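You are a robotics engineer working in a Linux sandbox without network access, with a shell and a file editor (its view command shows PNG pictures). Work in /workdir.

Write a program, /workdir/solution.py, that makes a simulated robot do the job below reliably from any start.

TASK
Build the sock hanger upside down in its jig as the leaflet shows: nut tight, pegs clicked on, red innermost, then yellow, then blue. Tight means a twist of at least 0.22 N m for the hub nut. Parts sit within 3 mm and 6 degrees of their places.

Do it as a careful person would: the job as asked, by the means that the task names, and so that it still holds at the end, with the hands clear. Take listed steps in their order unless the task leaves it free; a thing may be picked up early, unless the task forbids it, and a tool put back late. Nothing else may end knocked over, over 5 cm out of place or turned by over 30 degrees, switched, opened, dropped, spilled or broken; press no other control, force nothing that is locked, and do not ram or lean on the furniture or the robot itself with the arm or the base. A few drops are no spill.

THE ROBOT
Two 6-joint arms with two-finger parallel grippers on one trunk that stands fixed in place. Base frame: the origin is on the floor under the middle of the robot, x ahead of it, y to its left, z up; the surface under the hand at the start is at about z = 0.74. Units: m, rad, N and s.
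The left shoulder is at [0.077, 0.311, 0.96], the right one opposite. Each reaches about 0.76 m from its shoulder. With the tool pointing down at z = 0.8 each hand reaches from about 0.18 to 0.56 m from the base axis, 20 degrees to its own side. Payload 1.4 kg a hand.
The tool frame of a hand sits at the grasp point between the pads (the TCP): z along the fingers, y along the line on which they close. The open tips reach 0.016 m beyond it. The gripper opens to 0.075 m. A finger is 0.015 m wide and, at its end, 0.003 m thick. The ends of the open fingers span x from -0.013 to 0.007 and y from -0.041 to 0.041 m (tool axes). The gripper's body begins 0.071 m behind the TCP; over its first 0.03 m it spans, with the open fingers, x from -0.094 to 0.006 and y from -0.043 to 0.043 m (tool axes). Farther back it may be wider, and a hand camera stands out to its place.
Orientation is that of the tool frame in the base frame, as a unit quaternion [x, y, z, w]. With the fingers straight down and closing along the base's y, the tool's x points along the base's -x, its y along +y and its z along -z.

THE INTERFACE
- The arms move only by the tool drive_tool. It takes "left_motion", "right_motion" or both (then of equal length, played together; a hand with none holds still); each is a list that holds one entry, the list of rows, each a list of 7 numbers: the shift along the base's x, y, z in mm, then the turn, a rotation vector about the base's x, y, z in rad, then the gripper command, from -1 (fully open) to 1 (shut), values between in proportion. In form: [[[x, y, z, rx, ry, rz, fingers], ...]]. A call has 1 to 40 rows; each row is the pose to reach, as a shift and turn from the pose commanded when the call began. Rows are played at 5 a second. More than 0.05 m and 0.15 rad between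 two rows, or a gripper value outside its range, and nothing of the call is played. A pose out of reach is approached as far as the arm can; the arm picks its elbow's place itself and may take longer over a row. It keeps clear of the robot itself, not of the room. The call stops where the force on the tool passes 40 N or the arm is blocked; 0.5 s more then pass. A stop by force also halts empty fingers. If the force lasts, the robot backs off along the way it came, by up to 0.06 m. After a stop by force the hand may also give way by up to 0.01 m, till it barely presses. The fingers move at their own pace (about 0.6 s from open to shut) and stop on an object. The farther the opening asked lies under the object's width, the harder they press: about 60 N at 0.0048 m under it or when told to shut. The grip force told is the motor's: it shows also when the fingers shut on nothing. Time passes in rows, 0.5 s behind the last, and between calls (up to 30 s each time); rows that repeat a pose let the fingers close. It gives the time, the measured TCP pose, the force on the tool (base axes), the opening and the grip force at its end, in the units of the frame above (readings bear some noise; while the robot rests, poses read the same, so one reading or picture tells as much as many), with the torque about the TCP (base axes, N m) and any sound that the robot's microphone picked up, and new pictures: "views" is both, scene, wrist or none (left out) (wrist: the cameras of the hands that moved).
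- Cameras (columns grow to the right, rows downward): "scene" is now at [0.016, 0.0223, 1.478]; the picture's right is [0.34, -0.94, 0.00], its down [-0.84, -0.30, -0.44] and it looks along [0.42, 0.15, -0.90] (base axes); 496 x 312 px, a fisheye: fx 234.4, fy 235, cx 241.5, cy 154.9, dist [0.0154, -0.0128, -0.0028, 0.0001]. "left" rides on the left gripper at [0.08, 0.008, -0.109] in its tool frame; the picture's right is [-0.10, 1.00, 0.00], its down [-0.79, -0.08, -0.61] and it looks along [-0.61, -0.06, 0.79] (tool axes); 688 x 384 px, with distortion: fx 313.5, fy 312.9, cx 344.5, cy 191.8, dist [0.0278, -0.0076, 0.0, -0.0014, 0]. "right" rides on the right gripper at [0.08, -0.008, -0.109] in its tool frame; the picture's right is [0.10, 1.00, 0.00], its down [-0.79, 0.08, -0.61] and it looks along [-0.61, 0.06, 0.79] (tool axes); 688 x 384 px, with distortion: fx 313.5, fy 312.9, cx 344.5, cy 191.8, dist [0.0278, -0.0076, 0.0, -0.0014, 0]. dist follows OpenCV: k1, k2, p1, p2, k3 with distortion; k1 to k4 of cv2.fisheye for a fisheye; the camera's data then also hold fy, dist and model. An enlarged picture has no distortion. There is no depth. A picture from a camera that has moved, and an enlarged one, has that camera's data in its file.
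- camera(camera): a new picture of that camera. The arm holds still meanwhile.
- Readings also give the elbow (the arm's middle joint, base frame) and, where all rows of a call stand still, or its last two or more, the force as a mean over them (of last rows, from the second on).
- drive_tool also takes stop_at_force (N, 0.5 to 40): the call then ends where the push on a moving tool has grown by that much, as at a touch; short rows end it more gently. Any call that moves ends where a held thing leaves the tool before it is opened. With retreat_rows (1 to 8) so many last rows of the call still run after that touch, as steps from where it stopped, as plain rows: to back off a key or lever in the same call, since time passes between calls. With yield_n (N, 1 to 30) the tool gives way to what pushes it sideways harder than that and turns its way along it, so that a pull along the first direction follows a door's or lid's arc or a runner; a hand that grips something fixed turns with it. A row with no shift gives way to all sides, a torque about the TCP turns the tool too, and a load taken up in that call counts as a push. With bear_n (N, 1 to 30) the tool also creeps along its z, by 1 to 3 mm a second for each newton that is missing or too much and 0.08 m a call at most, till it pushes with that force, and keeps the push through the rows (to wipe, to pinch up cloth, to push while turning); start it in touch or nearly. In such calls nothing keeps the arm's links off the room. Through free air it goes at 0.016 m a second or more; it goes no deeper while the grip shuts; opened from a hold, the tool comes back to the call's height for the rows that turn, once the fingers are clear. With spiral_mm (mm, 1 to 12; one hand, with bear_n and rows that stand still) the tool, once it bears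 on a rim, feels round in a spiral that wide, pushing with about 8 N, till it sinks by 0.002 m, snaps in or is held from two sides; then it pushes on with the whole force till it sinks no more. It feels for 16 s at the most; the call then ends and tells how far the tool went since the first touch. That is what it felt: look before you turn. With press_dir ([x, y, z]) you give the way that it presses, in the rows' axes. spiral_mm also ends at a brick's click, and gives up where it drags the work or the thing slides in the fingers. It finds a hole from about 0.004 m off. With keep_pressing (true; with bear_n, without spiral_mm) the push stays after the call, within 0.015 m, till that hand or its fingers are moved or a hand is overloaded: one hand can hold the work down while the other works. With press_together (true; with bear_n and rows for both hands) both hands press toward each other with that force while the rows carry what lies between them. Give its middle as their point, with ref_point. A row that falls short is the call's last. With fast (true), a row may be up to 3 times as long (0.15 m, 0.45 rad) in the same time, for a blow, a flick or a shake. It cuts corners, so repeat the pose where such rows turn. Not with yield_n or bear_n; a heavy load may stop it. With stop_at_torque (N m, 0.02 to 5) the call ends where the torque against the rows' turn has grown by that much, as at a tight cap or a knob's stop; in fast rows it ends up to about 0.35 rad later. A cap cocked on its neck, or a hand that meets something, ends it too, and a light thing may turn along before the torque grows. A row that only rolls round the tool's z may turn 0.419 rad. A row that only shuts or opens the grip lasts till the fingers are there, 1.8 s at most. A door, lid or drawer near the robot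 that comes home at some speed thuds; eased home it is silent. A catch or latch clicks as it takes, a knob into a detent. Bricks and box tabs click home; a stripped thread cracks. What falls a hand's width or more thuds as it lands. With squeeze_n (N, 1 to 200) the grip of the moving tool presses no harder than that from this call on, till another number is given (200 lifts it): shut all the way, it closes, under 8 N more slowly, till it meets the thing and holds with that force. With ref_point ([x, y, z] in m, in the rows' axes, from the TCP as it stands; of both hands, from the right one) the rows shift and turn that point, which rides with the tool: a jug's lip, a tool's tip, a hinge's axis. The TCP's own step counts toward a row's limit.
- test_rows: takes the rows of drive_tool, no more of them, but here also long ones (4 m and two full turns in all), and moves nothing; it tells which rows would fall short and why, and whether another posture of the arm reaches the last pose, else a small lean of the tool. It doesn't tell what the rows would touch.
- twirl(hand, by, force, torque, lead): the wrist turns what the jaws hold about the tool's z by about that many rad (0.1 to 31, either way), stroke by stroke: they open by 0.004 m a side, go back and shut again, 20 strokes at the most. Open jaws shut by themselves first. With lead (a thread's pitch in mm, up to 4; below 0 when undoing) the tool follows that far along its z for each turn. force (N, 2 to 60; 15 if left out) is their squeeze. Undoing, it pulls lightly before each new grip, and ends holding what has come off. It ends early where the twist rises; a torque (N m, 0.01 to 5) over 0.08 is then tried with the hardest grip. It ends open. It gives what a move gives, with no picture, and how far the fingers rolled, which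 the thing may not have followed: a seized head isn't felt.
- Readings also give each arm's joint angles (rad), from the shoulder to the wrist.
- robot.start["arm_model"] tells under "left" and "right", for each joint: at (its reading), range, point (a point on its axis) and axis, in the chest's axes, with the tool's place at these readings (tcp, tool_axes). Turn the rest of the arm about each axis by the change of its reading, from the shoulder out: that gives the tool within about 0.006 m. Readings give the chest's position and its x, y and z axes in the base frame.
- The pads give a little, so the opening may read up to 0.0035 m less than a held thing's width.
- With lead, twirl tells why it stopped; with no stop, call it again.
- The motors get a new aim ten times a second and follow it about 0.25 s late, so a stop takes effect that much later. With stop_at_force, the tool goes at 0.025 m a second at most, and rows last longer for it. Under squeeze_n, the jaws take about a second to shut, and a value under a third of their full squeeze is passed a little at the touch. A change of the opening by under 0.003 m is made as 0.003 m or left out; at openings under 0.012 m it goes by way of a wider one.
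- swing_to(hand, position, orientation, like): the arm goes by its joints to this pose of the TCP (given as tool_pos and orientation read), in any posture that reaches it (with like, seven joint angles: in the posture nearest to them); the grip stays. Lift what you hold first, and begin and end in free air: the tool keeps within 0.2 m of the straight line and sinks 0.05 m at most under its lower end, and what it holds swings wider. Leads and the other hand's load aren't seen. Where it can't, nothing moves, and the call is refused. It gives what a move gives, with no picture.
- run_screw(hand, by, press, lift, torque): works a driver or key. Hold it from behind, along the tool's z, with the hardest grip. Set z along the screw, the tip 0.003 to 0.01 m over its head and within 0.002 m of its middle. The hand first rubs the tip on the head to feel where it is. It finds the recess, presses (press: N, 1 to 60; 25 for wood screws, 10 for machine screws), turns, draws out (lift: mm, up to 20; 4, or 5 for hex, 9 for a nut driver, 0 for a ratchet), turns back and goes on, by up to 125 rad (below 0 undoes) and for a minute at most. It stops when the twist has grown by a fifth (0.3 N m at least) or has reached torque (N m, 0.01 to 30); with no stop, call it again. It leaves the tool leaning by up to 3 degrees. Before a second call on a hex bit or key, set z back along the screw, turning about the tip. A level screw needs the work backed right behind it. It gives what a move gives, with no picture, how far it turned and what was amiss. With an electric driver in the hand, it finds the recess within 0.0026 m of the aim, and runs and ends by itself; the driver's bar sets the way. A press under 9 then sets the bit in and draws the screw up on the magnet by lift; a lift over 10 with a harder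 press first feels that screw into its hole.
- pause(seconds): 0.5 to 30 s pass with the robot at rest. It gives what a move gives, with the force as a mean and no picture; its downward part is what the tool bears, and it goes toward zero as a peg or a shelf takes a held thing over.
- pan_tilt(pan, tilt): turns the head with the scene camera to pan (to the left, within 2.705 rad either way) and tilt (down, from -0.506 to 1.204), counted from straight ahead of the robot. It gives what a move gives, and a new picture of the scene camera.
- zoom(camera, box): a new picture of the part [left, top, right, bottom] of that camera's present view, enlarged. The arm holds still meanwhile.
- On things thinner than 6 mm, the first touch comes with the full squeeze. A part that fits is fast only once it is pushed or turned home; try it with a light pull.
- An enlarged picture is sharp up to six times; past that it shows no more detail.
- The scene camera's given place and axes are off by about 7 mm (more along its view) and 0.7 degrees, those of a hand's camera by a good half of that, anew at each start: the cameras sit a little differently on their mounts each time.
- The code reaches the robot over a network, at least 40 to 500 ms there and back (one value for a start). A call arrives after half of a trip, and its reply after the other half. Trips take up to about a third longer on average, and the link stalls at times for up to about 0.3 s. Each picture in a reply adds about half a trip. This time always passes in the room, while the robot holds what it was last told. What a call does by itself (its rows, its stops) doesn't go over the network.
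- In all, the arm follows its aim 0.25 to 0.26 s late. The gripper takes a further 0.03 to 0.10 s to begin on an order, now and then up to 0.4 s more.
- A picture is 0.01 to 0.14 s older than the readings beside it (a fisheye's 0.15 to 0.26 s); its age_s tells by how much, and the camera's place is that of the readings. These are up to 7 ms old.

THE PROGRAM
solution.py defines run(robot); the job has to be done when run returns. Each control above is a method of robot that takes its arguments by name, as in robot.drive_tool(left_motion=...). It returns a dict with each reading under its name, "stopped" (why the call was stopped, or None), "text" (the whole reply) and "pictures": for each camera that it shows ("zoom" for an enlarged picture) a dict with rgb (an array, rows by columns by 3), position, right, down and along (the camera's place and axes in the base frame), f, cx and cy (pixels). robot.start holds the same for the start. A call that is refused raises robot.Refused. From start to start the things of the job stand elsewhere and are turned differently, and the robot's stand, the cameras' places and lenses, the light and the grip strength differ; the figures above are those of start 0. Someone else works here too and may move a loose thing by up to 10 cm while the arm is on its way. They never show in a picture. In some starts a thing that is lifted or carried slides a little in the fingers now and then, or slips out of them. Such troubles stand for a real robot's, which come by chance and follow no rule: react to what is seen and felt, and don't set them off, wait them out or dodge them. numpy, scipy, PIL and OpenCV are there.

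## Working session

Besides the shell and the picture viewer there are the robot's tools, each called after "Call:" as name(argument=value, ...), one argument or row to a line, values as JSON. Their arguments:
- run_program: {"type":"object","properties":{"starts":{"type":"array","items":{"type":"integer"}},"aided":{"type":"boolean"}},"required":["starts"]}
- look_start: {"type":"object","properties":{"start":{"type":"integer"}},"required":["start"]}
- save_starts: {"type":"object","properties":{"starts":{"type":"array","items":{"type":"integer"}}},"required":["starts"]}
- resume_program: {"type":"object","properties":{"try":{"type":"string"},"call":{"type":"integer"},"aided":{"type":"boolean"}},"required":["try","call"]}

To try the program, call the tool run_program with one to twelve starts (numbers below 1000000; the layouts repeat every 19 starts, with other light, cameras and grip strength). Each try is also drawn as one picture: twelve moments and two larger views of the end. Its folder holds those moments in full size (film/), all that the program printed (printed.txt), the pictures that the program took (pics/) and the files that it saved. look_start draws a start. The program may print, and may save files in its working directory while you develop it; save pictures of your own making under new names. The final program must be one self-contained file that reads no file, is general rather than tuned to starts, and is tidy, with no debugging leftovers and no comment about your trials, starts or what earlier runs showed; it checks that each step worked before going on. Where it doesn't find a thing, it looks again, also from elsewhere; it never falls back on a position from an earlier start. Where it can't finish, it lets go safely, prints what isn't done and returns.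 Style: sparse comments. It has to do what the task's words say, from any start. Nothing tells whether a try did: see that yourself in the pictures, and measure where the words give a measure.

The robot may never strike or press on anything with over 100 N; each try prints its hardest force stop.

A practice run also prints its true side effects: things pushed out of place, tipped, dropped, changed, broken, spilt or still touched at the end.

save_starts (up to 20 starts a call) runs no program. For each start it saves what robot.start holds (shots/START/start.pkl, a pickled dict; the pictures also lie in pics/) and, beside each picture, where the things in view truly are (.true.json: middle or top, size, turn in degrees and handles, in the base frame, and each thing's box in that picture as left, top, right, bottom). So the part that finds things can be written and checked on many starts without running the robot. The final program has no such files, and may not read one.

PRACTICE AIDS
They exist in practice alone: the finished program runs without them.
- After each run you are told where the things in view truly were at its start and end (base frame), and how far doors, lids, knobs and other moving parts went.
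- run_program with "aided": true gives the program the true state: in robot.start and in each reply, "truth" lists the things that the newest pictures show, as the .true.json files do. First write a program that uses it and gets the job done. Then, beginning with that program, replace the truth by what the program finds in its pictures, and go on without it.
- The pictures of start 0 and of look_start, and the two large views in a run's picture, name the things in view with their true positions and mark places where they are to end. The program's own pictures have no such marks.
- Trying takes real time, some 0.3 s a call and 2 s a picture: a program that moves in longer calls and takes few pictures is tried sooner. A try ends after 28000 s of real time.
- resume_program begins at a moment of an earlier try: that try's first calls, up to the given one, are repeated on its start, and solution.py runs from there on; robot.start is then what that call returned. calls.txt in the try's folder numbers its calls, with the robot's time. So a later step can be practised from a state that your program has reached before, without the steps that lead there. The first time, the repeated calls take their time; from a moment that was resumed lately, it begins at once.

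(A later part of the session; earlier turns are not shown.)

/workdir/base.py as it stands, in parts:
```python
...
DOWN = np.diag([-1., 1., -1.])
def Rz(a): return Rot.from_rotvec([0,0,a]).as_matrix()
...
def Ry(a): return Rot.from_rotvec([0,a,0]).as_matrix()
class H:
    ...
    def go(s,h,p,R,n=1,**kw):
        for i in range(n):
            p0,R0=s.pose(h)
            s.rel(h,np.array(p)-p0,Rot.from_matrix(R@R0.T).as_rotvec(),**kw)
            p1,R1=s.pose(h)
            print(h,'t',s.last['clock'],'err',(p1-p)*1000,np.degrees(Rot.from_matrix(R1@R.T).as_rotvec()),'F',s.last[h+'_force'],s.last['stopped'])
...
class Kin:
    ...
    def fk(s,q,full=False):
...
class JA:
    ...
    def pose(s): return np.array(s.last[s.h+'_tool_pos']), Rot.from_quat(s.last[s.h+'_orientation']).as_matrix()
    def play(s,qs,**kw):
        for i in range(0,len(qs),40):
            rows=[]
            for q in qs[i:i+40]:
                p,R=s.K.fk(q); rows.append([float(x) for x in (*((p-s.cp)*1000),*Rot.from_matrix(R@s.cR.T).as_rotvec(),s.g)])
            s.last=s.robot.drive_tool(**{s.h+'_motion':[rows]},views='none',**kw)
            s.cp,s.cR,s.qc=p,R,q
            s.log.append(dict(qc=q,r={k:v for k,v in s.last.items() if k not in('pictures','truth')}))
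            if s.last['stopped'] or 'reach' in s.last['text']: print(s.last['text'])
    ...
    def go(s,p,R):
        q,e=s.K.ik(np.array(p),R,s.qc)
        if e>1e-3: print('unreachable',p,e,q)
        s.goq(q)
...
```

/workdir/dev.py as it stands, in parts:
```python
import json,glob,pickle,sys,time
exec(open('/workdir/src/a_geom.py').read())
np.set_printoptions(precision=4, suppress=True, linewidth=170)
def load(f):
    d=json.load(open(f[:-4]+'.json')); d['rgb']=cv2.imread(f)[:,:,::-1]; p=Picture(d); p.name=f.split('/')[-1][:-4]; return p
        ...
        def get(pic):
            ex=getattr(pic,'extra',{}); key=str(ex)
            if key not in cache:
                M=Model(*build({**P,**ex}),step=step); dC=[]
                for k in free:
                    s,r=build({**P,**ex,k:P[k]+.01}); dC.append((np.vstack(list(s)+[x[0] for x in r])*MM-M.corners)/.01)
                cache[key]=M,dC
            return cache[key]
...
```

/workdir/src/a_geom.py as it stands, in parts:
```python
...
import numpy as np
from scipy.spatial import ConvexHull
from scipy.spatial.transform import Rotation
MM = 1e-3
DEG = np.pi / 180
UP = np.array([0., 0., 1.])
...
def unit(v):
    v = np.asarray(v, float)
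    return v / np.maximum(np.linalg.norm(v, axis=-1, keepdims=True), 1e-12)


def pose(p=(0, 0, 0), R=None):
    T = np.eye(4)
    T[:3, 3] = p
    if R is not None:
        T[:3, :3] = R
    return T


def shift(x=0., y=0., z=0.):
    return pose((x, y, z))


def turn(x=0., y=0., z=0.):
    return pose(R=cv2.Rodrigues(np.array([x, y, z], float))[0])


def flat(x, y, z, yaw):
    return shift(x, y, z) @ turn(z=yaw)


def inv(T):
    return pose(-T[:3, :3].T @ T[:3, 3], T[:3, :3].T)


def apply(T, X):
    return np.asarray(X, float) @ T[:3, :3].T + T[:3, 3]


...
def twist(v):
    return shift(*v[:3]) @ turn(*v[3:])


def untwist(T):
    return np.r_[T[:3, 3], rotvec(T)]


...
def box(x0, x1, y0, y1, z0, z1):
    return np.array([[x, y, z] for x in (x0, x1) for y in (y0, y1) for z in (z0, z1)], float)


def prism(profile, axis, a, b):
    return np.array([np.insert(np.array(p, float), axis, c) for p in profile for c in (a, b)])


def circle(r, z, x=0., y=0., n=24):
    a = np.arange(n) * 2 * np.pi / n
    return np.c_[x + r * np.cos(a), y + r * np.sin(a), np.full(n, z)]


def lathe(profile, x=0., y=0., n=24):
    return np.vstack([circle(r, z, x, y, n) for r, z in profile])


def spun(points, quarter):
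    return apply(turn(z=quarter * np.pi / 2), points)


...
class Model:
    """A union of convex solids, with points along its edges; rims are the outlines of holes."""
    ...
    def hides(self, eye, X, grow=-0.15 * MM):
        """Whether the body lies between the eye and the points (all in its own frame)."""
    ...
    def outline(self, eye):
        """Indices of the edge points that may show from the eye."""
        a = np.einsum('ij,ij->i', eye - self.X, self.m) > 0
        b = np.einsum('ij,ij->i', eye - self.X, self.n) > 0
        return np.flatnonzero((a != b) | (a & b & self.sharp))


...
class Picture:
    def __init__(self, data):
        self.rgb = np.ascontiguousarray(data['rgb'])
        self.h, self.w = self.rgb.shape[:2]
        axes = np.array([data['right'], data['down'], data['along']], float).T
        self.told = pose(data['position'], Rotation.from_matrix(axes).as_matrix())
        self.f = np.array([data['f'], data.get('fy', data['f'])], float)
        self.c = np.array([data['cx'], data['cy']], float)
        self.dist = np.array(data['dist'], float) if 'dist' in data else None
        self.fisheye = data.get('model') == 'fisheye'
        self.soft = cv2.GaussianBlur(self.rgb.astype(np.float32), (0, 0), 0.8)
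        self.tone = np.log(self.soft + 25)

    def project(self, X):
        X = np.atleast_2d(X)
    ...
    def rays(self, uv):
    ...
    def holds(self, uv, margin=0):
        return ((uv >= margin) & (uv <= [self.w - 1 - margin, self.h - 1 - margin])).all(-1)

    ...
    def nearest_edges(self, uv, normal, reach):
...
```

```bash
cd /workdir; cat > src/b_parts.py <<'EOF'


# ---------------------------------------------------------------- the parts (in mm, z up from their feet)

def jig_model():
    solids = [box(-177.2, 177.2, -16, 16, 0, 8), box(-16, 16, -177.2, 177.2, 0, 8),
              box(-38.5, 38.5, -30.4, 30.4, 0, 8)]
    for q in (0, 2):
        cheek = prism([(4.2, 8), (30.4, 8), (30.4, 78), (6.5, 78), (4.2, 74.7)], 0, -38.5, 38.5)
        solids += [spun(s, q) for s in (cheek, box(29.2, 38.5, -4.2, 4.2, 8, 74.8), box(-12, 12, 20.4, 30.4, 78, 82.3))]
    rail = np.array([(8.25, 86.6), (14.25, 86.6), (14.25, 95.3), (10.55, 95.3), (8.25, 91.1)])
    for q in range(4):
        solids.append(spun(box(152.2, 172.2, -14, 14, 8, 86.6), q))
        solids += [spun(prism(rail * [s, 1], 0, 152.2, 172.2), q) for s in (1, -1)]
    return Model(solids, step=3)


def hook_model():
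    b = np.arange(12) * np.pi / 6
    rings = [np.c_[(25 + 3.5 * np.cos(b)) * np.sin(t), 3.5 * np.sin(b), -37.5 + (25 + 3.5 * np.cos(b)) * np.cos(t)]
             for t in np.linspace(0.40, 5.22, 14)]
    bend = np.vstack([rings[0], np.c_[np.zeros(12), 3.5 * np.sin(b), -11.5 + 3.5 * np.cos(b)]])
    solids = [box(-14, 14, -14, 14, 0, 5), lathe([(4, 5), (4, 32.7), (3.1, 33.7)], n=16),
              lathe([(3.5, 0), (3.5, -14)], n=16), bend] + [np.vstack(rings[i:i + 2]) for i in range(13)]
    return Model(solids, step=2)


def hub_model():
    def sector(w, z):
        a = np.linspace(np.arcsin(w / 31), np.arccos(w / 31), 7)
        return np.r_[np.c_[31 * np.cos(a), 31 * np.sin(a), np.full(7, z)], [[w, w, z]]]

    solids = [lathe([(31, 0), (31, 4)], n=48), lathe([(8.35, 4), (8.35, 14.5)])]
    for q in range(4):
        solids.append(spun(np.vstack([sector(7.33, 4), sector(7.33, 12.5), sector(8.7, 14.5)]), q))
        solids.append(spun(lathe([(3, 4), (3, 12.4), (2, 13.5)], 21.4, 0, 12), q))
    return Model(solids, [(circle(4.35, 14.5), UP)], step=2)


def arm_model():
    solids = [box(-80, 80, -7, 7, 0, 12)] + [lathe([(3, 12), (3, 21)], x, 0, 12) for x in STUDS]
    return Model(solids, [(circle(3.6, 12, ARM_HOLE, 0, 16), UP)], step=2)


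def nut_model():
    solids = [lathe([(28, 0), (28, 3.6)], n=48), lathe([(15.4, 3.6), (15.4, 20)], n=32)]
    return Model(solids, [(circle(4.05, 20), UP)], step=2)


def peg_model():
    solids = [lathe([(6.85, 0), (6.85, 12.3)], n=16), box(-1.55, 1.55, -2.75, 2.75, 12.3, 44.2)]
    for q in (0, 2):
        solids.append(spun(prism([(9.5, 16.8), (12.3, 16.8), (7.3, 44.2), (1.3, 44.2)], 1, -5.95, 5.95), q))
        solids.append(spun(prism([(0, 44.2), (7.3, 44.2), (6.4, 65.4), (3.9, 74), (0, 69.3)], 1, -5.95, 5.95), q))
    solids.append(lathe([(3.2, -6.3), (3.2, 6.3)], n=12)[:, [0, 2, 1]] + [0, 0, 43.1])
    return Model(solids, step=2)


def finger_model(side):
    levels = [(16, 5.9, -4.7, 0, 2.8), (4.3, 6, -15.2, 0, 4.8), (-11, 6.1, -29, 0.8, 7.5), (-25, 6, -41.6, 1.7, 13.2),
              (-39.7, 6, -56.3, 1.6, 19.4), (-51, 6.2, -89.4, 2.1, 23.8), (-60.4, 3.2, -91.7, 2.5, 25.1)]
    cuts = [box(back, front, side * inner, side * outer, z, z)[::2] for z, front, back, inner, outer in levels]
    return Model([np.vstack(cuts[k:k + 2]) for k in range(len(cuts) - 1)], step=2)


STUDS = (-17.0, 28.3, 73.6)
ARM_HOLE = -67.0
JIG, HOOK, HUB, ARM, NUT, PEG = jig_model(), hook_model(), hub_model(), arm_model(), nut_model(), peg_model()
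RACK = Model([box(-41.8, 41.8, -65.8, 65.8, 0, 14)], step=3)
RACK_PLACES = [shift(x * 22.5 * MM, y * 44 * MM, 14 * MM) for x in (-1, 1) for y in (-1, 0, 1)]
FINGERS = {1: finger_model(1), -1: finger_model(-1)}
PALM = Model([box(-94, 7, -45, 45, -85, -60), lathe([(31, -85), (31, -175)], -44, 0, 12),
              box(-94, -70, -20, 20, -103, -85)], step=8)
EOF
cat > src/c_fit.py <<'EOF'


# ---------------------------------------------------------------- fitting models to pictures

def spread(*sd):
    """A covariance from standard deviations in mm (x, y, z) and degrees (about x, y, z)."""
    return np.diag((np.array(sd, float) * np.repeat([MM, DEG], 3)) ** 2)


def adjoint(T):
    R, (x, y, z) = T[:3, :3], T[:3, 3]
    return np.block([[R, np.array([[0, -z, y], [z, 0, -x], [-y, x, 0]]) @ R], [np.zeros((3, 3)), R]])


def moved_spread(cov, T):
    """The covariance of a pose error, restated from the frame T into its parent frame."""
    A = adjoint(T)
    return A @ cov @ A.T


class Body:
    """Models that move as one. Without cov it is fixed; a riding body is placed in the camera's frame."""

    def __init__(self, parts, T, cov=None, rides=False, weight=1.0):
        self.parts = parts if isinstance(parts, list) else [(parts, np.eye(4))]
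        self.T, self.cov, self.rides, self.weight = T, cov, rides, weight
        self.match = self.seen = 0.0

    def in_camera(self, camera):
        return self.T if self.rides else inv(camera) @ self.T


def unhidden(X, placed):
    """Which points (camera frame) no model hides."""
    free = np.ones(len(X), bool)
    ray, far = unit(X), np.linalg.norm(X, axis=1)
    for model, T in placed:
        c = apply(T, model.centre)
        near = free & (np.linalg.norm(np.cross(ray, c), axis=1) < model.radius) & (far > ray @ c - model.radius)
        if near.any():
            back = inv(T)
            free[near] = ~model.hides(back[:3, 3], apply(back, X[near]))
    return free


def edge_points(picture, camera, bodies):
    """For each body the edge points in view: place and tangent in its own frame, and length."""
    placed = [(m, b.in_camera(camera) @ T) for b in bodies for m, T in b.parts]
    found = []
    for b in bodies:
        rows = [np.zeros((0, 7))]
        for m, T in b.parts if b.weight else ():
            M = b.in_camera(camera) @ T
            i = m.outline(inv(M)[:3, 3])
            X = apply(M, m.X[i])
            i = i[(X[:, 2] > 0.03) & picture.holds(picture.project(X), 3)]
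            i = i[unhidden(apply(M, m.X[i]), placed)]
            rows.append(np.c_[apply(T, m.X[i]), m.tangent[i] @ T[:3, :3].T, m.length[i]])
        found.append(np.vstack(rows))
    return found


def project_edges(picture, M, rows):
    X = apply(M, rows[:, :3])
    uv = picture.project(X)
    along = (picture.project(X + 1e-4 * rows[:, 3:6] @ M[:3, :3].T) - uv) / 1e-4
    weight = np.minimum(1.5, np.linalg.norm(along, axis=1) * rows[:, 6] / 6)
    return X, uv, unit(along)[:, ::-1] * [-1, 1], weight


def fit(pictures, camera, camera_cov, bodies, reaches=(10, 7, 5, 4, 3, 3)):
    """Moves the camera and the free bodies so that their edges meet those in the pictures."""
    free = [b for b in bodies if b.cov is not None]
    start = [camera] + [b.T for b in free]
    prior = block_diag(*[np.linalg.inv(c) for c in [camera_cov] + [b.cov for b in free]])
    n = len(prior)
    for k, reach in enumerate(reaches):
        if k % 3 == 0:
            points = [edge_points(p, camera, bodies) for p in pictures]
        rows = [np.zeros((0, n + 4))]
        for picture, per_body in zip(pictures, points):
            px = max(3, int(reach * min(1, picture.f[0] / 600) ** 0.7))
            for j, (b, edges) in enumerate(zip(bodies, per_body)):
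                if not len(edges):
                    continue
                M = b.in_camera(camera)
                X, uv, normal, length = project_edges(picture, M, edges)
                offset, sure = picture.nearest_edges(uv, normal, px)
                G = np.stack([((picture.project(X + 1e-5 * e) - uv) * normal).sum(1) for e in np.eye(3)], 1) / 1e-5
                J = np.zeros((len(X), n))
                if not b.rides:
                    J[:, :6] = -np.c_[G, np.cross(X, G)]
                if b.cov is not None:
                    at, G = 6 + 6 * free.index(b), G @ M[:3, :3]
                    J[:, at:at + 6] = np.c_[G, np.cross(edges[:, :3], G)]
                rows.append(np.c_[J, offset, sure, length * picture.holds(uv, 2), np.full(len(X), j)])
        rows = np.vstack(rows)
        J, (offset, sure, length, owner) = rows[:, :n], rows[:, n:].T
        weight = sure * length * np.array([b.weight for b in bodies])[owner.astype(int)] / 2.5
        back = np.concatenate([untwist(inv(T) @ T0) for T, T0 in zip([camera] + [b.T for b in free], start)])
        x = np.zeros(n)
        for scale in reach * np.array([0.5, 0.35, 0.25, 0.2, 0.2]):
            w = weight / (1 + ((offset - J @ x) / scale) ** 2) ** 1.5
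            info = (J.T * w) @ J + prior
            x = np.linalg.solve(info, (J.T * w) @ offset + prior @ back)
        camera = camera @ twist(x[:6])
        for i, b in enumerate(free):
            b.T = b.T @ twist(x[6 + 6 * i:12 + 6 * i])
    cov = np.linalg.inv(info)
    good = sure * length * np.exp(-((offset - J @ x) / 1.3) ** 2)
    for j, b in enumerate(bodies):
        b.seen = length[owner == j].sum()
        b.match = good[owner == j].sum() / max(b.seen, 1)
    for i, b in enumerate(free):
        b.post = cov[6 + 6 * i:12 + 6 * i, 6 + 6 * i:12 + 6 * i]
    return camera, cov[:6, :6]


def slide(picture, camera, bodies, targets, span):
    """The turn of the camera that best lays the targets' edges on the picture's, within span pixels."""
    found = [project_edges(picture, b.in_camera(camera), e)
             for b, e in zip(bodies, edge_points(picture, camera, bodies)) if b in targets and len(e)]
    if not found:
        return np.eye(4)
    _, uv, normal, weight = (np.concatenate(c) for c in zip(*found))
    maps = np.pad(picture.oriented(), ((0, 0), (span + 2, span + 2), (span + 2, span + 2)), constant_values=0.15)
    way = np.round(np.arctan2(normal[:, 1], normal[:, 0]) / np.pi * 8).astype(int) % 8
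    score = np.zeros((2 * span + 1,) * 2, np.float32)
    for (u, v), k, w in zip(np.round(uv).astype(int) + 2, way, weight):
        score += w * maps[k, v:v + 2 * span + 1, u:u + 2 * span + 1]
    grid = np.arange(-span, span + 1) / span
    score = cv2.GaussianBlur(score, (0, 0), 1.5) * (1 - 0.1 * (grid[:, None] ** 2 + grid ** 2))
    step = np.array(cv2.minMaxLoc(score)[3]) - span
    a, b = unit(picture.rays([uv.mean(0), uv.mean(0) + step]))
    return turn(*np.cross(b, a))
EOF
python3 - <<'EOF'
s=open('src/a_geom.py').read()
s=s.replace("from scipy.spatial import ConvexHull","from scipy.linalg import block_diag\nfrom scipy.spatial import ConvexHull")
s=s.replace("        self.tone = np.log(self.soft + 25)\n","        self.tone = np.log(self.soft + 25)\n        self.maps = None\n")
s+='''
    def oriented(self):
        """Edge strength (0 to 1) across each of eight directions."""
        if self.maps is None:
            gx, gy = (cv2.Sobel(self.tone, cv2.CV_32F, *d) / 8 for d in ((1, 0), (0, 1)))
            gx, gy = (np.dstack([g.mean(2), 1.4 * (g - g.mean(2, keepdims=True))]) for g in (gx, gy))
            xx, xy, yy = (gx * gx).sum(2), (gx * gy).sum(2), (gy * gy).sum(2)
            maps = []
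            for a in np.arange(8) * np.pi / 8:
                g = np.maximum(0, np.cos(2 * a) * (xx - yy) + 2 * np.sin(2 * a) * xy).astype(np.float32)
                maps.append(g / (xx + yy + 0.025 ** 2))
            self.maps = np.array(maps) ** 2
        return self.maps
'''
open('src/a_geom.py','w').write(s)
s=open('dev.py').read()
s=s.replace("exec(open('/workdir/src/a_geom.py').read())","import os\nos.environ.setdefault('OPENBLAS_NUM_THREADS','1')\nfor _f in sorted(glob.glob('/workdir/src/[a-y]_*.py')): exec(compile(open(_f).read(),_f,'exec'))")
open('dev.py','w').write(s)
EOF
cat > ana1.py <<'EOF'
from dev import *
log=pickle.load(open('runs/007_start0/log.pkl','rb'))
shots=[l for l in log if l.get('shot')]
fs=[f for f in sorted(glob.glob('runs/007_start0/pics/*left.png'))][4:]
print(len(shots),len(fs))
TJ=flat(.4865,-.069,.74,-41.5*DEG)
E=pose((0.0838,0.0054,-0.1097),Rotation.from_matrix([[-0.0974,-0.7869,-0.6093],[0.9952,-0.076,-0.061],[0.0017,-0.6124,0.7906]]).as_matrix())@turn(-2.1*DEG,.7*DEG,0)
out=[]; corr=np.eye(4); t0=time.time()
for l,f in zip(shots,fs):
    p=load(f); B=[Body(JIG,TJ),Body([(FINGERS[s],shift(y=s*.0375)) for s in (1,-1)]+[(PALM,np.eye(4))],inv(E),rides=True,weight=0)]
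    cam=p.told@corr; cam=cam@slide(p,cam,B,B[:1],30)
    cam,cov=fit([p],cam,spread(15,15,15,4,4,4),B,reaches=(14,14,10,10,7,5,4,3,3))
    if B[0].match>.5: corr=inv(p.told)@cam
    out.append((l,p.told,cam,cov,B[0].match))
    if len(out)<18 or len(out)>48: print(f[-12:-9],(untwist(inv(p.told)@cam)/np.repeat([MM,DEG],3)).round(2),round(B[0].match,2),(np.sqrt(np.diag(cov))/np.repeat([MM,DEG],3)).round(2)[[2,3]])
print(time.time()-t0)
pickle.dump(out,open('ana1.pkl','wb'))
EOF
python3 ana1.py
```

```text
73 73
022 [ -2.89  -9.93 -13.27  -2.4    2.13  -0.47] 0.81 [0.56 0.23]
029 [ -3.63 -10.34 -13.24  -2.45   2.    -0.37] 0.81 [0.55 0.23]
035 [ -3.66 -10.37 -13.45  -2.46   1.91  -0.32] 0.81 [0.54 0.23]
039 [ -2.65 -10.47 -13.49  -2.48   1.85  -0.32] 0.79 [0.53 0.23]
042 [ -0.86 -10.26 -13.41  -2.52   2.03  -0.33] 0.81 [0.62 0.23]
045 [  0.42 -10.41 -13.73  -2.52   2.22  -0.44] 0.8 [0.62 0.23]
050 [  0.3  -10.54 -13.4   -2.5    2.2   -0.5 ] 0.8 [0.59 0.23]
053 [ -0.45 -10.35 -13.3   -2.46   2.18  -0.48] 0.78 [0.54 0.23]
056 [ -0.22 -12.41 -12.33  -2.58   2.14  -0.57] 0.8 [0.44 0.17]
063 [ -0.15 -12.93 -12.15  -2.6    2.16  -0.54] 0.8 [0.44 0.16]
068 [ -0.19 -13.11 -11.98  -2.53   2.13  -0.56] 0.8 [0.44 0.16]
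073 [ -0.63 -12.87 -12.05  -2.47   2.17  -0.51] 0.8 [0.44 0.17]
075 [ -0.62 -10.1  -13.43  -2.4    2.19  -0.49] 0.78 [0.61 0.23]
079 [ -0.57 -10.   -13.45  -2.41   2.18  -0.51] 0.78 [0.6  0.23]
083 [ -0.23 -10.03 -13.68  -2.54   2.13  -0.54] 0.79 [0.61 0.24]
087 [ -0.3  -10.21 -13.48  -2.54   2.13  -0.51] 0.79 [0.56 0.23]
089 [ -0.35 -11.65 -12.68  -2.63   2.14  -0.58] 0.77 [0.49 0.18]
220 [  4.84  -3.39 -14.22  -2.76   0.91  -1.45] 0.71 [3.67 1.06]
222 [-11.47 -10.13 -13.06  -1.43   3.57  -0.09] 0.72 [0.73 0.16]
224 [ -1.98  -6.29 -14.61  -2.2    2.25  -0.88] 0.79 [0.76 0.22]
227 [  1.56  -4.56 -15.68  -2.46   1.88  -0.43] 0.76 [2.66 0.55]
229 [  0.17 -13.04 -11.16  -2.72   1.94  -1.16] 0.77 [0.65 0.19]
231 [ -5.03  -7.98 -15.5   -1.98   2.99  -0.15] 0.79 [0.8  0.25]
233 [ -5.4  -13.4  -11.75  -2.27   2.44  -0.09] 0.79 [0.52 0.15]
235 [  0.01 -10.46 -12.67  -2.72   1.79  -0.26] 0.79 [0.58 0.18]
238 [ -5.86 -12.93 -14.75  -1.6    3.4   -0.21] 0.77 [0.43 0.1 ]
240 [ -7.24  -8.48 -16.68  -1.25   3.33   0.8 ] 0.76 [0.64 0.15]
242 [  0.59  -6.21 -14.79  -2.6    1.66  -0.29] 0.76 [0.97 0.25]
244 [  5.41  -5.65 -10.69  -2.51   0.64  -1.4 ] 0.8 [0.61 0.17]
246 [  5.27  -6.84 -10.07  -2.53   0.53  -1.72] 0.8 [0.51 0.12]
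249 [ -0.45 -10.47 -11.3   -2.76   1.43  -1.35] 0.77 [0.45 0.13]
251 [  2.49 -12.98 -10.84  -2.93   1.02  -0.39] 0.77 [0.73 0.18]
253 [  3.15  -8.39 -10.9   -2.21   1.    -2.17] 0.8 [0.41 0.12]
255 [ -4.12 -14.34 -11.45  -1.9    2.98   0.39] 0.75 [1.08 0.27]
258 [  3.31  -9.79 -10.55  -2.7    0.87  -1.33] 0.77 [0.41 0.13]
260 [ -5.52 -10.95 -15.52  -1.31   3.2    0.18] 0.79 [0.34 0.09]
262 [ -9.32  -8.62 -14.45  -1.3    3.21  -0.07] 0.76 [0.47 0.12]
264 [ -5.61 -11.42 -13.16  -1.86   2.67   0.8 ] 0.78 [0.56 0.15]
267 [ -3.24  -5.27 -14.85  -2.33   1.96  -0.47] 0.72 [1.18 0.36]
269 [ -2.69  -6.35 -14.45  -2.46   1.6   -1.03] 0.78 [0.67 0.2 ]
271 [ -9.2   -8.07 -14.38  -1.57   3.25  -0.49] 0.8 [0.71 0.17]
273 [  3.71  -9.67 -12.09  -2.82   0.92  -0.76] 0.8 [0.55 0.16]
11.642729759216309
```

```bash
cd /workdir; cat > ana2.py <<'EOF'
from dev import *
from base import Kin
out=pickle.load(open('ana1.pkl','rb')); st=pickle.load(open('shots/0/start.pkl','rb')); K=Kin(st,'left')
A=[];Y=[];Ws=[];LAG=[];COV=[]
for l,told,cam,cov,m in out:
    q=np.array(l['r']['left_joint angles'])[K.USE]; p,R,J,P=K.fk(q,True)
    S=np.vstack([np.cross(P,J[3:].T).T,J[3:]])   # world twists
    Jc=adjoint(inv(told))@S
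    lag=q-l['qc']; y=untwist(inv(told)@cam)
    com=apply(pose(p,R),[-.04,0,-.09])
    g=np.array([np.cross(com-P[k],[0,0,-1])@J[3:,k] for k in range(6)])
    A.append(dict(off=Jc,eye=np.eye(6),base=adjoint(inv(told)),play=Jc*np.tanh(lag/.004),lag=Jc*lag,sag=Jc*g,gs=Jc*np.tanh(g/.003),sin=Jc*np.sin(q),cos=Jc*np.cos(q),lin=Jc*q)); Y.append(y); COV.append(cov); LAG.append(lag)
sd=dict(off=[.03]*6,eye=[.004]*3+[.01]*3,base=[.01]*3+[.01]*3,play=[.005]*6,lag=[.3]*6,sag=[.1]*6,gs=[.01]*6,sin=[.02]*6,cos=[.02]*6,lin=[.02]*6)
for keys in (['eye','base'],['off','eye','base'],['off','eye','base','play'],['off','eye','base','lag'],['off','eye','base','sag'],['off','eye','base','play','sag'],['off','eye','base','play','sag','gs'],['off','eye','base','play','sag','lin'],['off','eye','base','play','sag','gs','lin','sin','cos','lag']):
    H=np.diag(1/np.concatenate([sd[k] for k in keys])**2); b=0
    Ms=[np.hstack([a[k] for k in keys]) for a in A]
    for M,y,c in zip(Ms,Y,COV):
        W=np.linalg.inv(c+spread(.3,.3,.3,.05,.05,.05)); H=H+M.T@W@M; b=b+M.T@W@y
    x=np.linalg.solve(H,b)
    E=np.array([y-M@x for M,y in zip(Ms,Y)]); tip=E[:,:3]+np.cross(E[:,3:],[0,0,.15])
    print(keys,'rms at tip mm',(np.sqrt((tip**2).mean(0))*1000).round(2),'rot',(np.median(np.abs(E[:,3:]),0)/DEG*1.48).round(2))
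    if len(keys) in (3,5) or len(keys)>7:
        for i,k in enumerate(keys): print('   ',k,(x[6*i:6*i+6]*1000).round(1))
EOF
python3 ana2.py
```

```text
['eye', 'base'] rms at tip mm [1.16 1.39 0.49] rot [0.11 0.11 0.08]
['off', 'eye', 'base'] rms at tip mm [0.88 0.5  0.41] rot [0.09 0.1  0.12]
    off [  0.7   5.7   1.8 -56.7  15.9  21.3]
    eye [-1.2  0.1 -9.5  3.2  7.4  2. ]
    base [-14.4  12.6   1.6   0.2   2.    5. ]
['off', 'eye', 'base', 'play'] rms at tip mm [0.38 0.41 0.31] rot [0.08 0.07 0.04]
['off', 'eye', 'base', 'lag'] rms at tip mm [0.47 0.39 0.35] rot [0.08 0.06 0.05]
['off', 'eye', 'base', 'sag'] rms at tip mm [0.86 0.44 0.41] rot [0.06 0.09 0.12]
['off', 'eye', 'base', 'play', 'sag'] rms at tip mm [0.36 0.37 0.36] rot [0.05 0.05 0.04]
    off [ -0.8  23.1 -17.3 -48.7  13.   19.3]
    eye [-1.3 -4.4 -3.7  5.4  6.7  2.3]
    base [-15.7  17.2   6.8   2.6  -1.3   5.8]
    play [3.3 0.8 0.4 0.5 1.9 1.5]
    sag [  0.   -3.1 -30.2  94.  183.5  12.3]
['off', 'eye', 'base', 'play', 'sag', 'gs'] rms at tip mm [0.36 0.37 0.37] rot [0.05 0.05 0.04]
['off', 'eye', 'base', 'play', 'sag', 'lin'] rms at tip mm [0.35 0.34 0.29] rot [0.06 0.04 0.04]
['off', 'eye', 'base', 'play', 'sag', 'gs', 'lin', 'sin', 'cos', 'lag'] rms at tip mm [0.34 0.32 0.29] rot [0.06 0.04 0.03]
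    off [ -7.6   8.9 -15.2 -26.5   2.5  13.9]
    eye [-1.  -5.  -2.9  4.8  6.   2.6]
    base [-14.7  14.3   6.3   0.3  -2.5   6.1]
    play [ 3.8 -0.1 -0.   0.2  1.  -0.9]
    sag [  0.   27.3 -25.9 124.7  16.    0.1]
    gs [ 0.   1.  -1.7  0.4  0.9  0.6]
    lin [ 0.   2.5  2.7 -3.4 -2.3  2.7]
    sin [ 5.7  0.1 -5.5 -7.  15.5 -3. ]
    cos [  3.9  -0.3 -13.8 -14.3   4.9   5.1]
    lag [-74.   40.   44.4  21.7  87.1 184.1]
```

```bash
cd /workdir; cat > ana3.py <<'EOF'
from base import *
from scipy.optimize import least_squares
st=pickle.load(open('shots/0/start.pkl','rb')); K=Kin(st,'left')
log=pickle.load(open('runs/007_start0/log.pkl','rb'))+pickle.load(open('runs/008_start0/log.pkl','rb'))[0]
Js=[];L=[];F=[]
for l in log:
    r=l['r']; q=np.array(r['left_joint angles'])[K.USE]
    Js.append(K.fk(q,True)[2]); L.append(q-l['qc']); F.append(np.r_[r['left_force'],r['left_wrist_torque']])
Js,L,F=map(np.array,(Js,L,F))
def m1(x):
    return np.array([np.linalg.solve(J[:3]@J[:3].T+x[12]**2*np.eye(3),J[:3]@(x[:6]*l+x[6:12])) for J,l in zip(Js,L)])-F[:,:3]
def m2(x):
    return np.array([np.linalg.solve(J@J.T+np.diag([x[12]**2]*3+[x[13]**2]*3),J@(x[:6]*l+x[6:12])) for J,l in zip(Js,L)])[:,:3]-F[:,:3]
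for m in (m1,m2):
    s=least_squares(lambda x:m(x).ravel(),np.r_[80,80,80,10,10,10,np.zeros(6),.01,.01]); print(s.x.round(3),m(s.x).std(0))
T=np.einsum('nij,ni->nj',Js[:,3:],F[:,3:])
for j in range(6): print(j,np.linalg.lstsq(np.c_[L,np.ones(len(L))],T[:,j],rcond=None)[0].round(2),T[:,j].std().round(3))
EOF
python3 ana3.py
cat base.py > solution.py; cat >> solution.py <<'EOF'
def run(robot):
    L=JA(robot,'left'); K=L.K
    def tp(az,tilt): return Rz(np.radians(az))@Ry(-np.radians(tilt))@DOWN
    rng=np.random.default_rng(0)
    def q(): return np.array(L.last['left_joint angles'])[K.USE]
    L.g=1; L.go([.52,.42,.90],tp(15,20)); q0=L.qc.copy()
    for name,back,n in (('b50n2',.05,2),('b50n4',.05,4),('b70n3',.07,3)):
      for sg in ([1,1,1,1,1,1],[-1,1,-1,-1,-1,1]):
        E=[]
        for i in range(6):
            t=q0+rng.normal(0,.004,6); b=back*np.array(sg)*[.6,1.4,1.2,1,1,1]
            L.play([t-b,t-b]+[t-b*(1-k/n) for k in range(1,n+1)])
            E.append(q()-t)
        print(name,sg,(np.mean(E,0)*1000).round(1),(np.std(E,0)*1000).round(1))
    D=np.array([7,24,19,15,15,14])*1e-3
    for name,amp in (('d8',np.linspace(1.6,.6,8)),('d14',np.linspace(1.5,.7,14)),('d14w',np.linspace(2.5,.7,14)),('d24',np.linspace(2.2,.7,24))):
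        E=[]
        for i in range(6):
            t=q0+rng.normal(0,.01,6)
            L.play([t+D*a*(-1)**k for k,a in enumerate(amp)]+[t])
            E.append(q()-t)
        print(name,(np.mean(E,0)*1000).round(1),(np.std(E,0)*1000).round(1))
    for i in range(3):
        L.last=robot.pause(seconds=2); print('creep',((q()-t)*1000).round(1),L.last['left_tool_pos'])
    for az,tilt,xy in ((15,25,(.52,.47)),(-50,15,(.45,.50))):
      L.go([*xy,.80],tp(az,tilt))
      for z in (.77,.76,.75,.745,.74,.735,.73,.725,.72,.715,.71,.72,.73,.74,.76):
        L.go([*xy,z],tp(az,tilt)); r=L.last
        print(z,r['left_tool_pos'],((q()-L.qc)*1000).round(0),r['left_force'],r['left_wrist_torque'])
        if r['stopped']: break
      L.go([*xy,.82],tp(az,tilt))
    pickle.dump(L.log,open('log.pkl','wb'))
EOF
```

```text
[ 69.665  43.841 198.587  18.221 -13.082 -67.812   0.135   1.025  -0.98    1.407  -0.33   -2.371  -0.135   0.01 ] [2.1638 1.9041 1.5278]
[ 43.118  41.162  41.505   8.667 -13.565   1.718   0.307  -0.46   -0.522  -0.477  -0.343  -0.32   -0.     -0.19 ] [1.801  1.5588 1.2653]
0 [-1.54 -0.17 -0.12  0.12 -1.12 -4.49  0.01] 0.051
1 [ 0.51 -0.07  0.45  5.67 -0.11  0.02  0.  ] 0.068
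2 [ 0.51 -0.07  0.45  5.67 -0.11  0.02  0.  ] 0.068
3 [ 0.51 -0.07  0.45  5.67 -0.11  0.02  0.  ] 0.068
4 [ 1.35 -0.16  0.12  0.09  5.36 -0.36  0.  ] 0.054
5 [ 0.82  0.05 -0.02 -0.23 -0.07  4.82 -0.01] 0.048
```

Call:
run_program(
  starts=[0],
)

```text
start 0: the program crashed; ended at 3 s after 2 calls; force stops 0; side effects: none; picture: runs/009_start0/film.png
truly, at the start (base frame, m): hanger hook middle [0.334, 0.129, 0.751], turned -25.0 degrees; hanger hub middle [0.534, -0.196, 0.747], turned -2.0 degrees; hanger arm middle [0.597, 0.262, 0.75], turned -72.0 degrees; hanger arm middle [0.449, -0.465, 0.75], turned 19.0 degrees; hanger arm middle [0.423, 0.373, 0.75], turned -12.0 degrees; hanger arm middle [0.475, -0.607, 0.75], turned 34.0 degrees; hub nut middle [0.318, -0.06, 0.75], turned 170.0 degrees; hanger peg middle [0.463, 0.227, 0.791], turned 4.0 degrees; hanger peg middle [0.56, -0.331, 0.791], turned -5.0 degrees; hanger peg middle [0.519, -0.284, 0.791], turned -5.0 degrees; hanger peg middle [0.469, 0.139, 0.791], turned 4.0 degrees; hanger peg middle [0.512, -0.371, 0.791], turned -5.0 degrees; hanger peg middle [0.421, 0.18, 0.791], turned 4.0 degrees; hanger peg middle [0.557, -0.375, 0.791], turned -5.0 degrees; hanger peg middle [0.424, 0.136, 0.791], turned 4.0 degrees; hanger peg middle [0.564, -0.287, 0.791], turned -5.0 degrees
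truly, at the end (base frame, m): hanger hook middle [0.334, 0.129, 0.751], turned -25.0 degrees; hanger hub middle [0.534, -0.196, 0.747], turned -2.0 degrees; hanger arm middle [0.597, 0.262, 0.75], turned -72.0 degrees; hanger arm middle [0.449, -0.465, 0.75], turned 19.0 degrees; hanger arm middle [0.423, 0.373, 0.75], turned -12.0 degrees; hanger arm middle [0.475, -0.607, 0.75], turned 34.0 degrees; hub nut middle [0.318, -0.06, 0.75], turned 170.0 degrees; hanger peg middle [0.463, 0.227, 0.791], turned 4.0 degrees; hanger peg middle [0.56, -0.331, 0.791], turned -5.0 degrees; hanger peg middle [0.519, -0.284, 0.791], turned -5.0 degrees; hanger peg middle [0.469, 0.139, 0.791], turned 4.0 degrees; hanger peg middle [0.512, -0.371, 0.791], turned -5.0 degrees; hanger peg middle [0.421, 0.18, 0.791], turned 4.0 degrees; hanger peg middle [0.557, -0.375, 0.791], turned -5.0 degrees; hanger peg middle [0.424, 0.136, 0.791], turned 4.0 degrees; hanger peg middle [0.564, -0.287, 0.791], turned -5.0 degrees
Traceback (most recent call last):
  File "solution.py", line 107, in run
    L.play([t-b,t-b]+[t-b*(1-k/n) for k in range(1,n+1)])
    ~~~~~~^^^^^^^^^^^^^^^^^^^^^^^^^^^^^^^^^^^^^^^^^^^^^^^
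  File "solution.py", line 83, in play
    s.last=s.robot.drive_tool(**{s.h+'_motion':[rows]},views='none',**kw)
           ~~~~~~~~~~~~~~~~~~^^^^^^^^^^^^^^^^^^^^^^^^^^^^^^^^^^^^^^^^^^^^
Refused: row 1 steps farther than a row can; nothing moved
```

```bash
cd /workdir; head -16 runs/009_start0/printed.txt
```

```text
Traceback (most recent call last):
  File "solution.py", line 107, in run
    L.play([t-b,t-b]+[t-b*(1-k/n) for k in range(1,n+1)])
    ~~~~~~^^^^^^^^^^^^^^^^^^^^^^^^^^^^^^^^^^^^^^^^^^^^^^^
  File "solution.py", line 83, in play
    s.last=s.robot.drive_tool(**{s.h+'_motion':[rows]},views='none',**kw)
           ~~~~~~~~~~~~~~~~~~^^^^^^^^^^^^^^^^^^^^^^^^^^^^^^^^^^^^^^^^^^^^
```

```bash
cd /workdir; python3 - <<'EOF'
for f in ('base.py','solution.py'):
    s=open(f).read()
    s=s.replace("""    def play(s,qs,**kw):
""","""    def play(s,qs,**kw):
        out=[]; a=s.qc
        for b in qs:
            (p,R),(p2,R2)=s.K.fk(a),s.K.fk(b)
            n=int(max(np.linalg.norm(p-p2)/.046,Rot.from_matrix(R@R2.T).magnitude()/.14))+1
            out+=[a+(b-a)*k/n for k in range(1,n+1)]; a=b
        qs=out
""")
    open(f,'w').write(s)
EOF
```

```text
(no output)
```

Call:
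run_program(
  starts=[0],
)

```text
start 0: the program ran to its end; ended at 267 s after 104 calls; force stops 0; side effects: none; picture: runs/010_start0/film.png
truly, at the start (base frame, m): hanger hook middle [0.334, 0.129, 0.751], turned -25.0 degrees; hanger hub middle [0.534, -0.196, 0.747], turned -2.0 degrees; hanger arm middle [0.597, 0.262, 0.75], turned -72.0 degrees; hanger arm middle [0.449, -0.465, 0.75], turned 19.0 degrees; hanger arm middle [0.423, 0.373, 0.75], turned -12.0 degrees; hanger arm middle [0.475, -0.607, 0.75], turned 34.0 degrees; hub nut middle [0.318, -0.06, 0.75], turned 170.0 degrees; hanger peg middle [0.463, 0.227, 0.791], turned 4.0 degrees; hanger peg middle [0.56, -0.331, 0.791], turned -5.0 degrees; hanger peg middle [0.519, -0.284, 0.791], turned -5.0 degrees; hanger peg middle [0.469, 0.139, 0.791], turned 4.0 degrees; hanger peg middle [0.512, -0.371, 0.791], turned -5.0 degrees; hanger peg middle [0.421, 0.18, 0.791], turned 4.0 degrees; hanger peg middle [0.557, -0.375, 0.791], turned -5.0 degrees; hanger peg middle [0.424, 0.136, 0.791], turned 4.0 degrees; hanger peg middle [0.564, -0.287, 0.791], turned -5.0 degrees
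truly, at the end (base frame, m): hanger hook middle [0.334, 0.129, 0.751], turned -25.0 degrees; hanger hub middle [0.534, -0.196, 0.747], turned -2.0 degrees; hanger arm middle [0.597, 0.262, 0.75], turned -72.0 degrees; hanger arm middle [0.449, -0.465, 0.75], turned 19.0 degrees; hanger arm middle [0.423, 0.373, 0.75], turned -12.0 degrees; hanger arm middle [0.475, -0.607, 0.75], turned 34.0 degrees; hub nut middle [0.318, -0.06, 0.75], turned 170.0 degrees; hanger peg middle [0.463, 0.227, 0.791], turned 4.0 degrees; hanger peg middle [0.56, -0.331, 0.791], turned -5.0 degrees; hanger peg middle [0.519, -0.284, 0.791], turned -5.0 degrees; hanger peg middle [0.469, 0.139, 0.791], turned 4.0 degrees; hanger peg middle [0.512, -0.371, 0.791], turned -5.0 degrees; hanger peg middle [0.421, 0.18, 0.791], turned 4.0 degrees; hanger peg middle [0.557, -0.375, 0.791], turned -5.0 degrees; hanger peg middle [0.424, 0.136, 0.791], turned 4.0 degrees; hanger peg middle [0.564, -0.287, 0.791], turned -5.0 degrees
0.01, 0.14, 0.09]
0.735 [0.5269, 0.4716, 0.7512] [  4. -26. -18.  25.  10.   9.] [-0.9, -0.5, 4.1] [0.01, 0.1, 0.14]
0.73 [0.5269, 0.4716, 0.751] [  4. -38. -19.  38.  10.   9.] [-1.7, -2.0, 5.9] [0.01, 0.09, 0.08]
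0.725 [0.5269, 0.4716, 0.7508] [  4. -50. -19.  48.  10.   9.] [-1.6, -1.2, 9.4] [-0.01, 0.11, 0.1]
0.72 [0.5269, 0.4717, 0.7506] [  4. -62. -19.  60.  10.   9.] [-3.4, -2.7, 10.9] [-0.04, 0.09, 0.08]
0.715 [0.5269, 0.4717, 0.7504] [  4. -73. -19.  72.  10.   9.] [-6.9, -3.0, 14.2] [-0.05, 0.04, 0.04]
0.71 [0.5269, 0.4717, 0.7501] [  4. -85. -18.  84.  10.   9.] [-7.7, -3.5, 16.4] [-0.01, 0.08, 0.09]
0.72 [0.527, 0.4718, 0.7504] [  4. -60. -19.  60.  10.   9.] [-4.4, -1.6, 13.0] [0.07, 0.08, 0.1]
0.73 [0.527, 0.4718, 0.7508] [  4. -38. -19.  36.  10.   9.] [-1.9, -1.6, 10.0] [0.06, -0.11, 0.11]
0.74 [0.527, 0.4718, 0.7511] [  4. -14. -17.  10.  10.   9.] [1.3, 0.4, 4.3] [0.08, -0.11, 0.07]
0.76 [0.526, 0.4713, 0.7519] [  4.  26.  -9. -36.  10.   9.] [6.0, 1.4, -2.9] [0.06, -0.08, 0.09]
0.77 [0.4544, 0.5013, 0.7817] [  6. -23.  -9.  10.  12.  17.] [1.6, -0.2, 2.4] [0.04, 0.12, 0.08]
0.76 [0.4551, 0.5018, 0.7722] [  6. -24. -12.  12.  12.  17.] [0.4, 0.1, 3.1] [0.05, 0.12, 0.07]
0.75 [0.4545, 0.5017, 0.7619] [  6. -24.  -9.  11.  12.  17.] [1.1, 0.2, 3.0] [0.04, 0.13, 0.05]
0.745 [0.4555, 0.5023, 0.7576] [  6. -25.  -9.   6.  12.  17.] [1.4, -0.8, 3.1] [0.06, 0.13, 0.08]
0.74 [0.4558, 0.5022, 0.7538] [  6. -27.  -9.  10.  12.  17.] [0.5, -0.8, 4.0] [0.0, 0.14, 0.04]
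0.735 [0.4558, 0.5022, 0.7536] [  6. -39. -11.  22.  12.  17.] [0.1, -0.3, 5.6] [0.02, 0.11, 0.02]
0.73 [0.4558, 0.5022, 0.7534] [  6. -50. -11.  35.  12.  17.] [-0.7, -1.2, 7.7] [0.05, 0.12, 0.03]
0.725 [0.4558, 0.5023, 0.753] [  6. -60. -14.  48.  12.  17.] [-3.0, -1.8, 11.1] [0.03, 0.08, 0.01]
0.72 [0.4558, 0.5023, 0.7528] [  6. -72. -15.  60.  12.  17.] [-6.2, -4.1, 13.2] [0.01, 0.05, 0.01]
0.715 [0.4558, 0.5024, 0.7526] [  6. -84. -15.  73.  12.  17.] [-6.6, -5.1, 15.9] [0.04, 0.0, -0.02]
0.71 [0.4558, 0.5022, 0.7524] [  6. -94. -15.  83.  12.  17.] [-8.9, -5.4, 17.7] [0.12, 0.01, -0.09]
0.72 [0.4558, 0.5022, 0.7527] [  6. -72. -15.  58.  12.  17.] [-3.5, -2.7, 16.6] [0.1, 0.05, -0.02]
0.73 [0.4558, 0.5023, 0.7532] [  6. -49. -13.  35.  12.  17.] [-1.6, -2.9, 11.6] [0.22, -0.02, -0.03]
0.74 [0.4558, 0.5023, 0.7536] [  6. -27.  -9.   9.  12.  17.] [0.3, -1.1, 6.6] [0.16, -0.04, 0.04]
0.76 [0.4555, 0.5021, 0.7542] [  6.  13.   2. -41.  12.  14.] [3.9, 1.0, -1.0] [0.13, -0.06, 0.09]
```

```bash
cd /workdir; head -30 runs/010_start0/printed.txt
```

```text
b50n2 [1, 1, 1, 1, 1, 1] [ -7.9 -26.1 -11.9 -19.5 -13.3 -13.7] [1.3 2.6 4.6 2.9 1.9 1.2]
b50n2 [-1, 1, -1, -1, -1, 1] [  6.8 -24.1  19.1  19.4  14.3 -13.1] [1.5 3.3 5.6 4.1 2.4 2. ]
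b50n4 [1, 1, 1, 1, 1, 1] [ -5.5 -24.2  -9.6 -16.4 -11.9 -10.9] [1.  1.6 2.6 1.9 1.3 1.9]
b50n4 [-1, 1, -1, -1, -1, 1] [  7.8 -24.8  20.4  16.   16.  -12.9] [1.1 3.4 7.9 4.  1.4 0.6]
b70n3 [1, 1, 1, 1, 1, 1] [ -5.7 -16.5 -11.4 -12.  -14.9 -14.6] [1.4 1.7 3.8 2.2 1.8 2. ]
b70n3 [-1, 1, -1, -1, -1, 1] [  6.9 -21.6  21.8  20.1  17.2 -14.7] [1.2 3.1 3.8 2.8 4.2 1.4]
d8 [2.  5.3 2.6 3.5 1.9 1.9] [1.4 6.2 1.5 3.1 2.2 1.2]
d14 [-0.7  6.   5.2  1.5  2.2  1.7] [2.3 4.8 3.4 2.4 1.6 1.2]
d14w [-0.1  4.9  2.8  1.8  2.1  0.8] [0.2 1.2 3.4 3.  0.7 1. ]
d24 [-0.2  4.5  0.   0.8  1.8  1.2] [1.3 1.2 3.1 3.1 1.4 1. ]
creep [-0.4  5.6 -6.1  1.   1.5 -0.3] [0.5226, 0.4145, 0.901]
creep [-0.4  5.6 -6.1  1.   1.5 -0.3] [0.5226, 0.4145, 0.901]
creep [-0.4  5.6 -6.1  1.   1.5 -0.3] [0.5226, 0.4145, 0.901]
0.77 [0.5233, 0.4703, 0.7816] [  4. -19. -16.  26.  10.   9.] [0.0, -0.5, 2.4] [0.0, 0.11, 0.14]
0.76 [0.525, 0.4709, 0.7736] [  4. -21. -19.  23.  10.   9.] [0.8, -0.9, 3.7] [0.02, 0.09, 0.11]
0.75 [0.5252, 0.4712, 0.7636] [  4. -22. -19.  26.  10.   9.] [1.2, 0.1, 3.5] [0.02, 0.11, 0.12]
0.745 [0.5258, 0.4713, 0.7595] [  4. -24. -18.  21.  10.   9.] [1.1, -0.7, 2.7] [-0.02, 0.13, 0.1]
0.74 [0.526, 0.4715, 0.7545] [  4. -23. -17.  22.  10.   9.] [0.8, -1.1, 3.4] [0.01, 0.14, 0.09]
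0.735 [0.5269, 0.4716, 0.7512] [  4. -26. -18.  25.  10.   9.] [-0.9, -0.5, 4.1] [0.01, 0.1, 0.14]
0.73 [0.5269, 0.4716, 0.751] [  4. -38. -19.  38.  10.   9.] [-1.7, -2.0, 5.9] [0.01, 0.09, 0.08]
0.725 [0.5269, 0.4716, 0.7508] [  4. -50. -19.  48.  10.   9.] [-1.6, -1.2, 9.4] [-0.01, 0.11, 0.1]
0.72 [0.5269, 0.4717, 0.7506] [  4. -62. -19.  60.  10.   9.] [-3.4, -2.7, 10.9] [-0.04, 0.09, 0.08]
0.715 [0.5269, 0.4717, 0.7504] [  4. -73. -19.  72.  10.   9.] [-6.9, -3.0, 14.2] [-0.05, 0.04, 0.04]
0.71 [0.5269, 0.4717, 0.7501] [  4. -85. -18.  84.  10.   9.] [-7.7, -3.5, 16.4] [-0.01, 0.08, 0.09]
0.72 [0.527, 0.4718, 0.7504] [  4. -60. -19.  60.  10.   9.] [-4.4, -1.6, 13.0] [0.07, 0.08, 0.1]
0.73 [0.527, 0.4718, 0.7508] [  4. -38. -19.  36.  10.   9.] [-1.9, -1.6, 10.0] [0.06, -0.11, 0.11]
0.74 [0.527, 0.4718, 0.7511] [  4. -14. -17.  10.  10.   9.] [1.3, 0.4, 4.3] [0.08, -0.11, 0.07]
0.76 [0.526, 0.4713, 0.7519] [  4.  26.  -9. -36.  10.   9.] [6.0, 1.4, -2.9] [0.06, -0.08, 0.09]
0.77 [0.4544, 0.5013, 0.7817] [  6. -23.  -9.  10.  12.  17.] [1.6, -0.2, 2.4] [0.04, 0.12, 0.08]
0.76 [0.4551, 0.5018, 0.7722] [  6. -24. -12.  12.  12.  17.] [0.4, 0.1, 3.1] [0.05, 0.12, 0.07]
```

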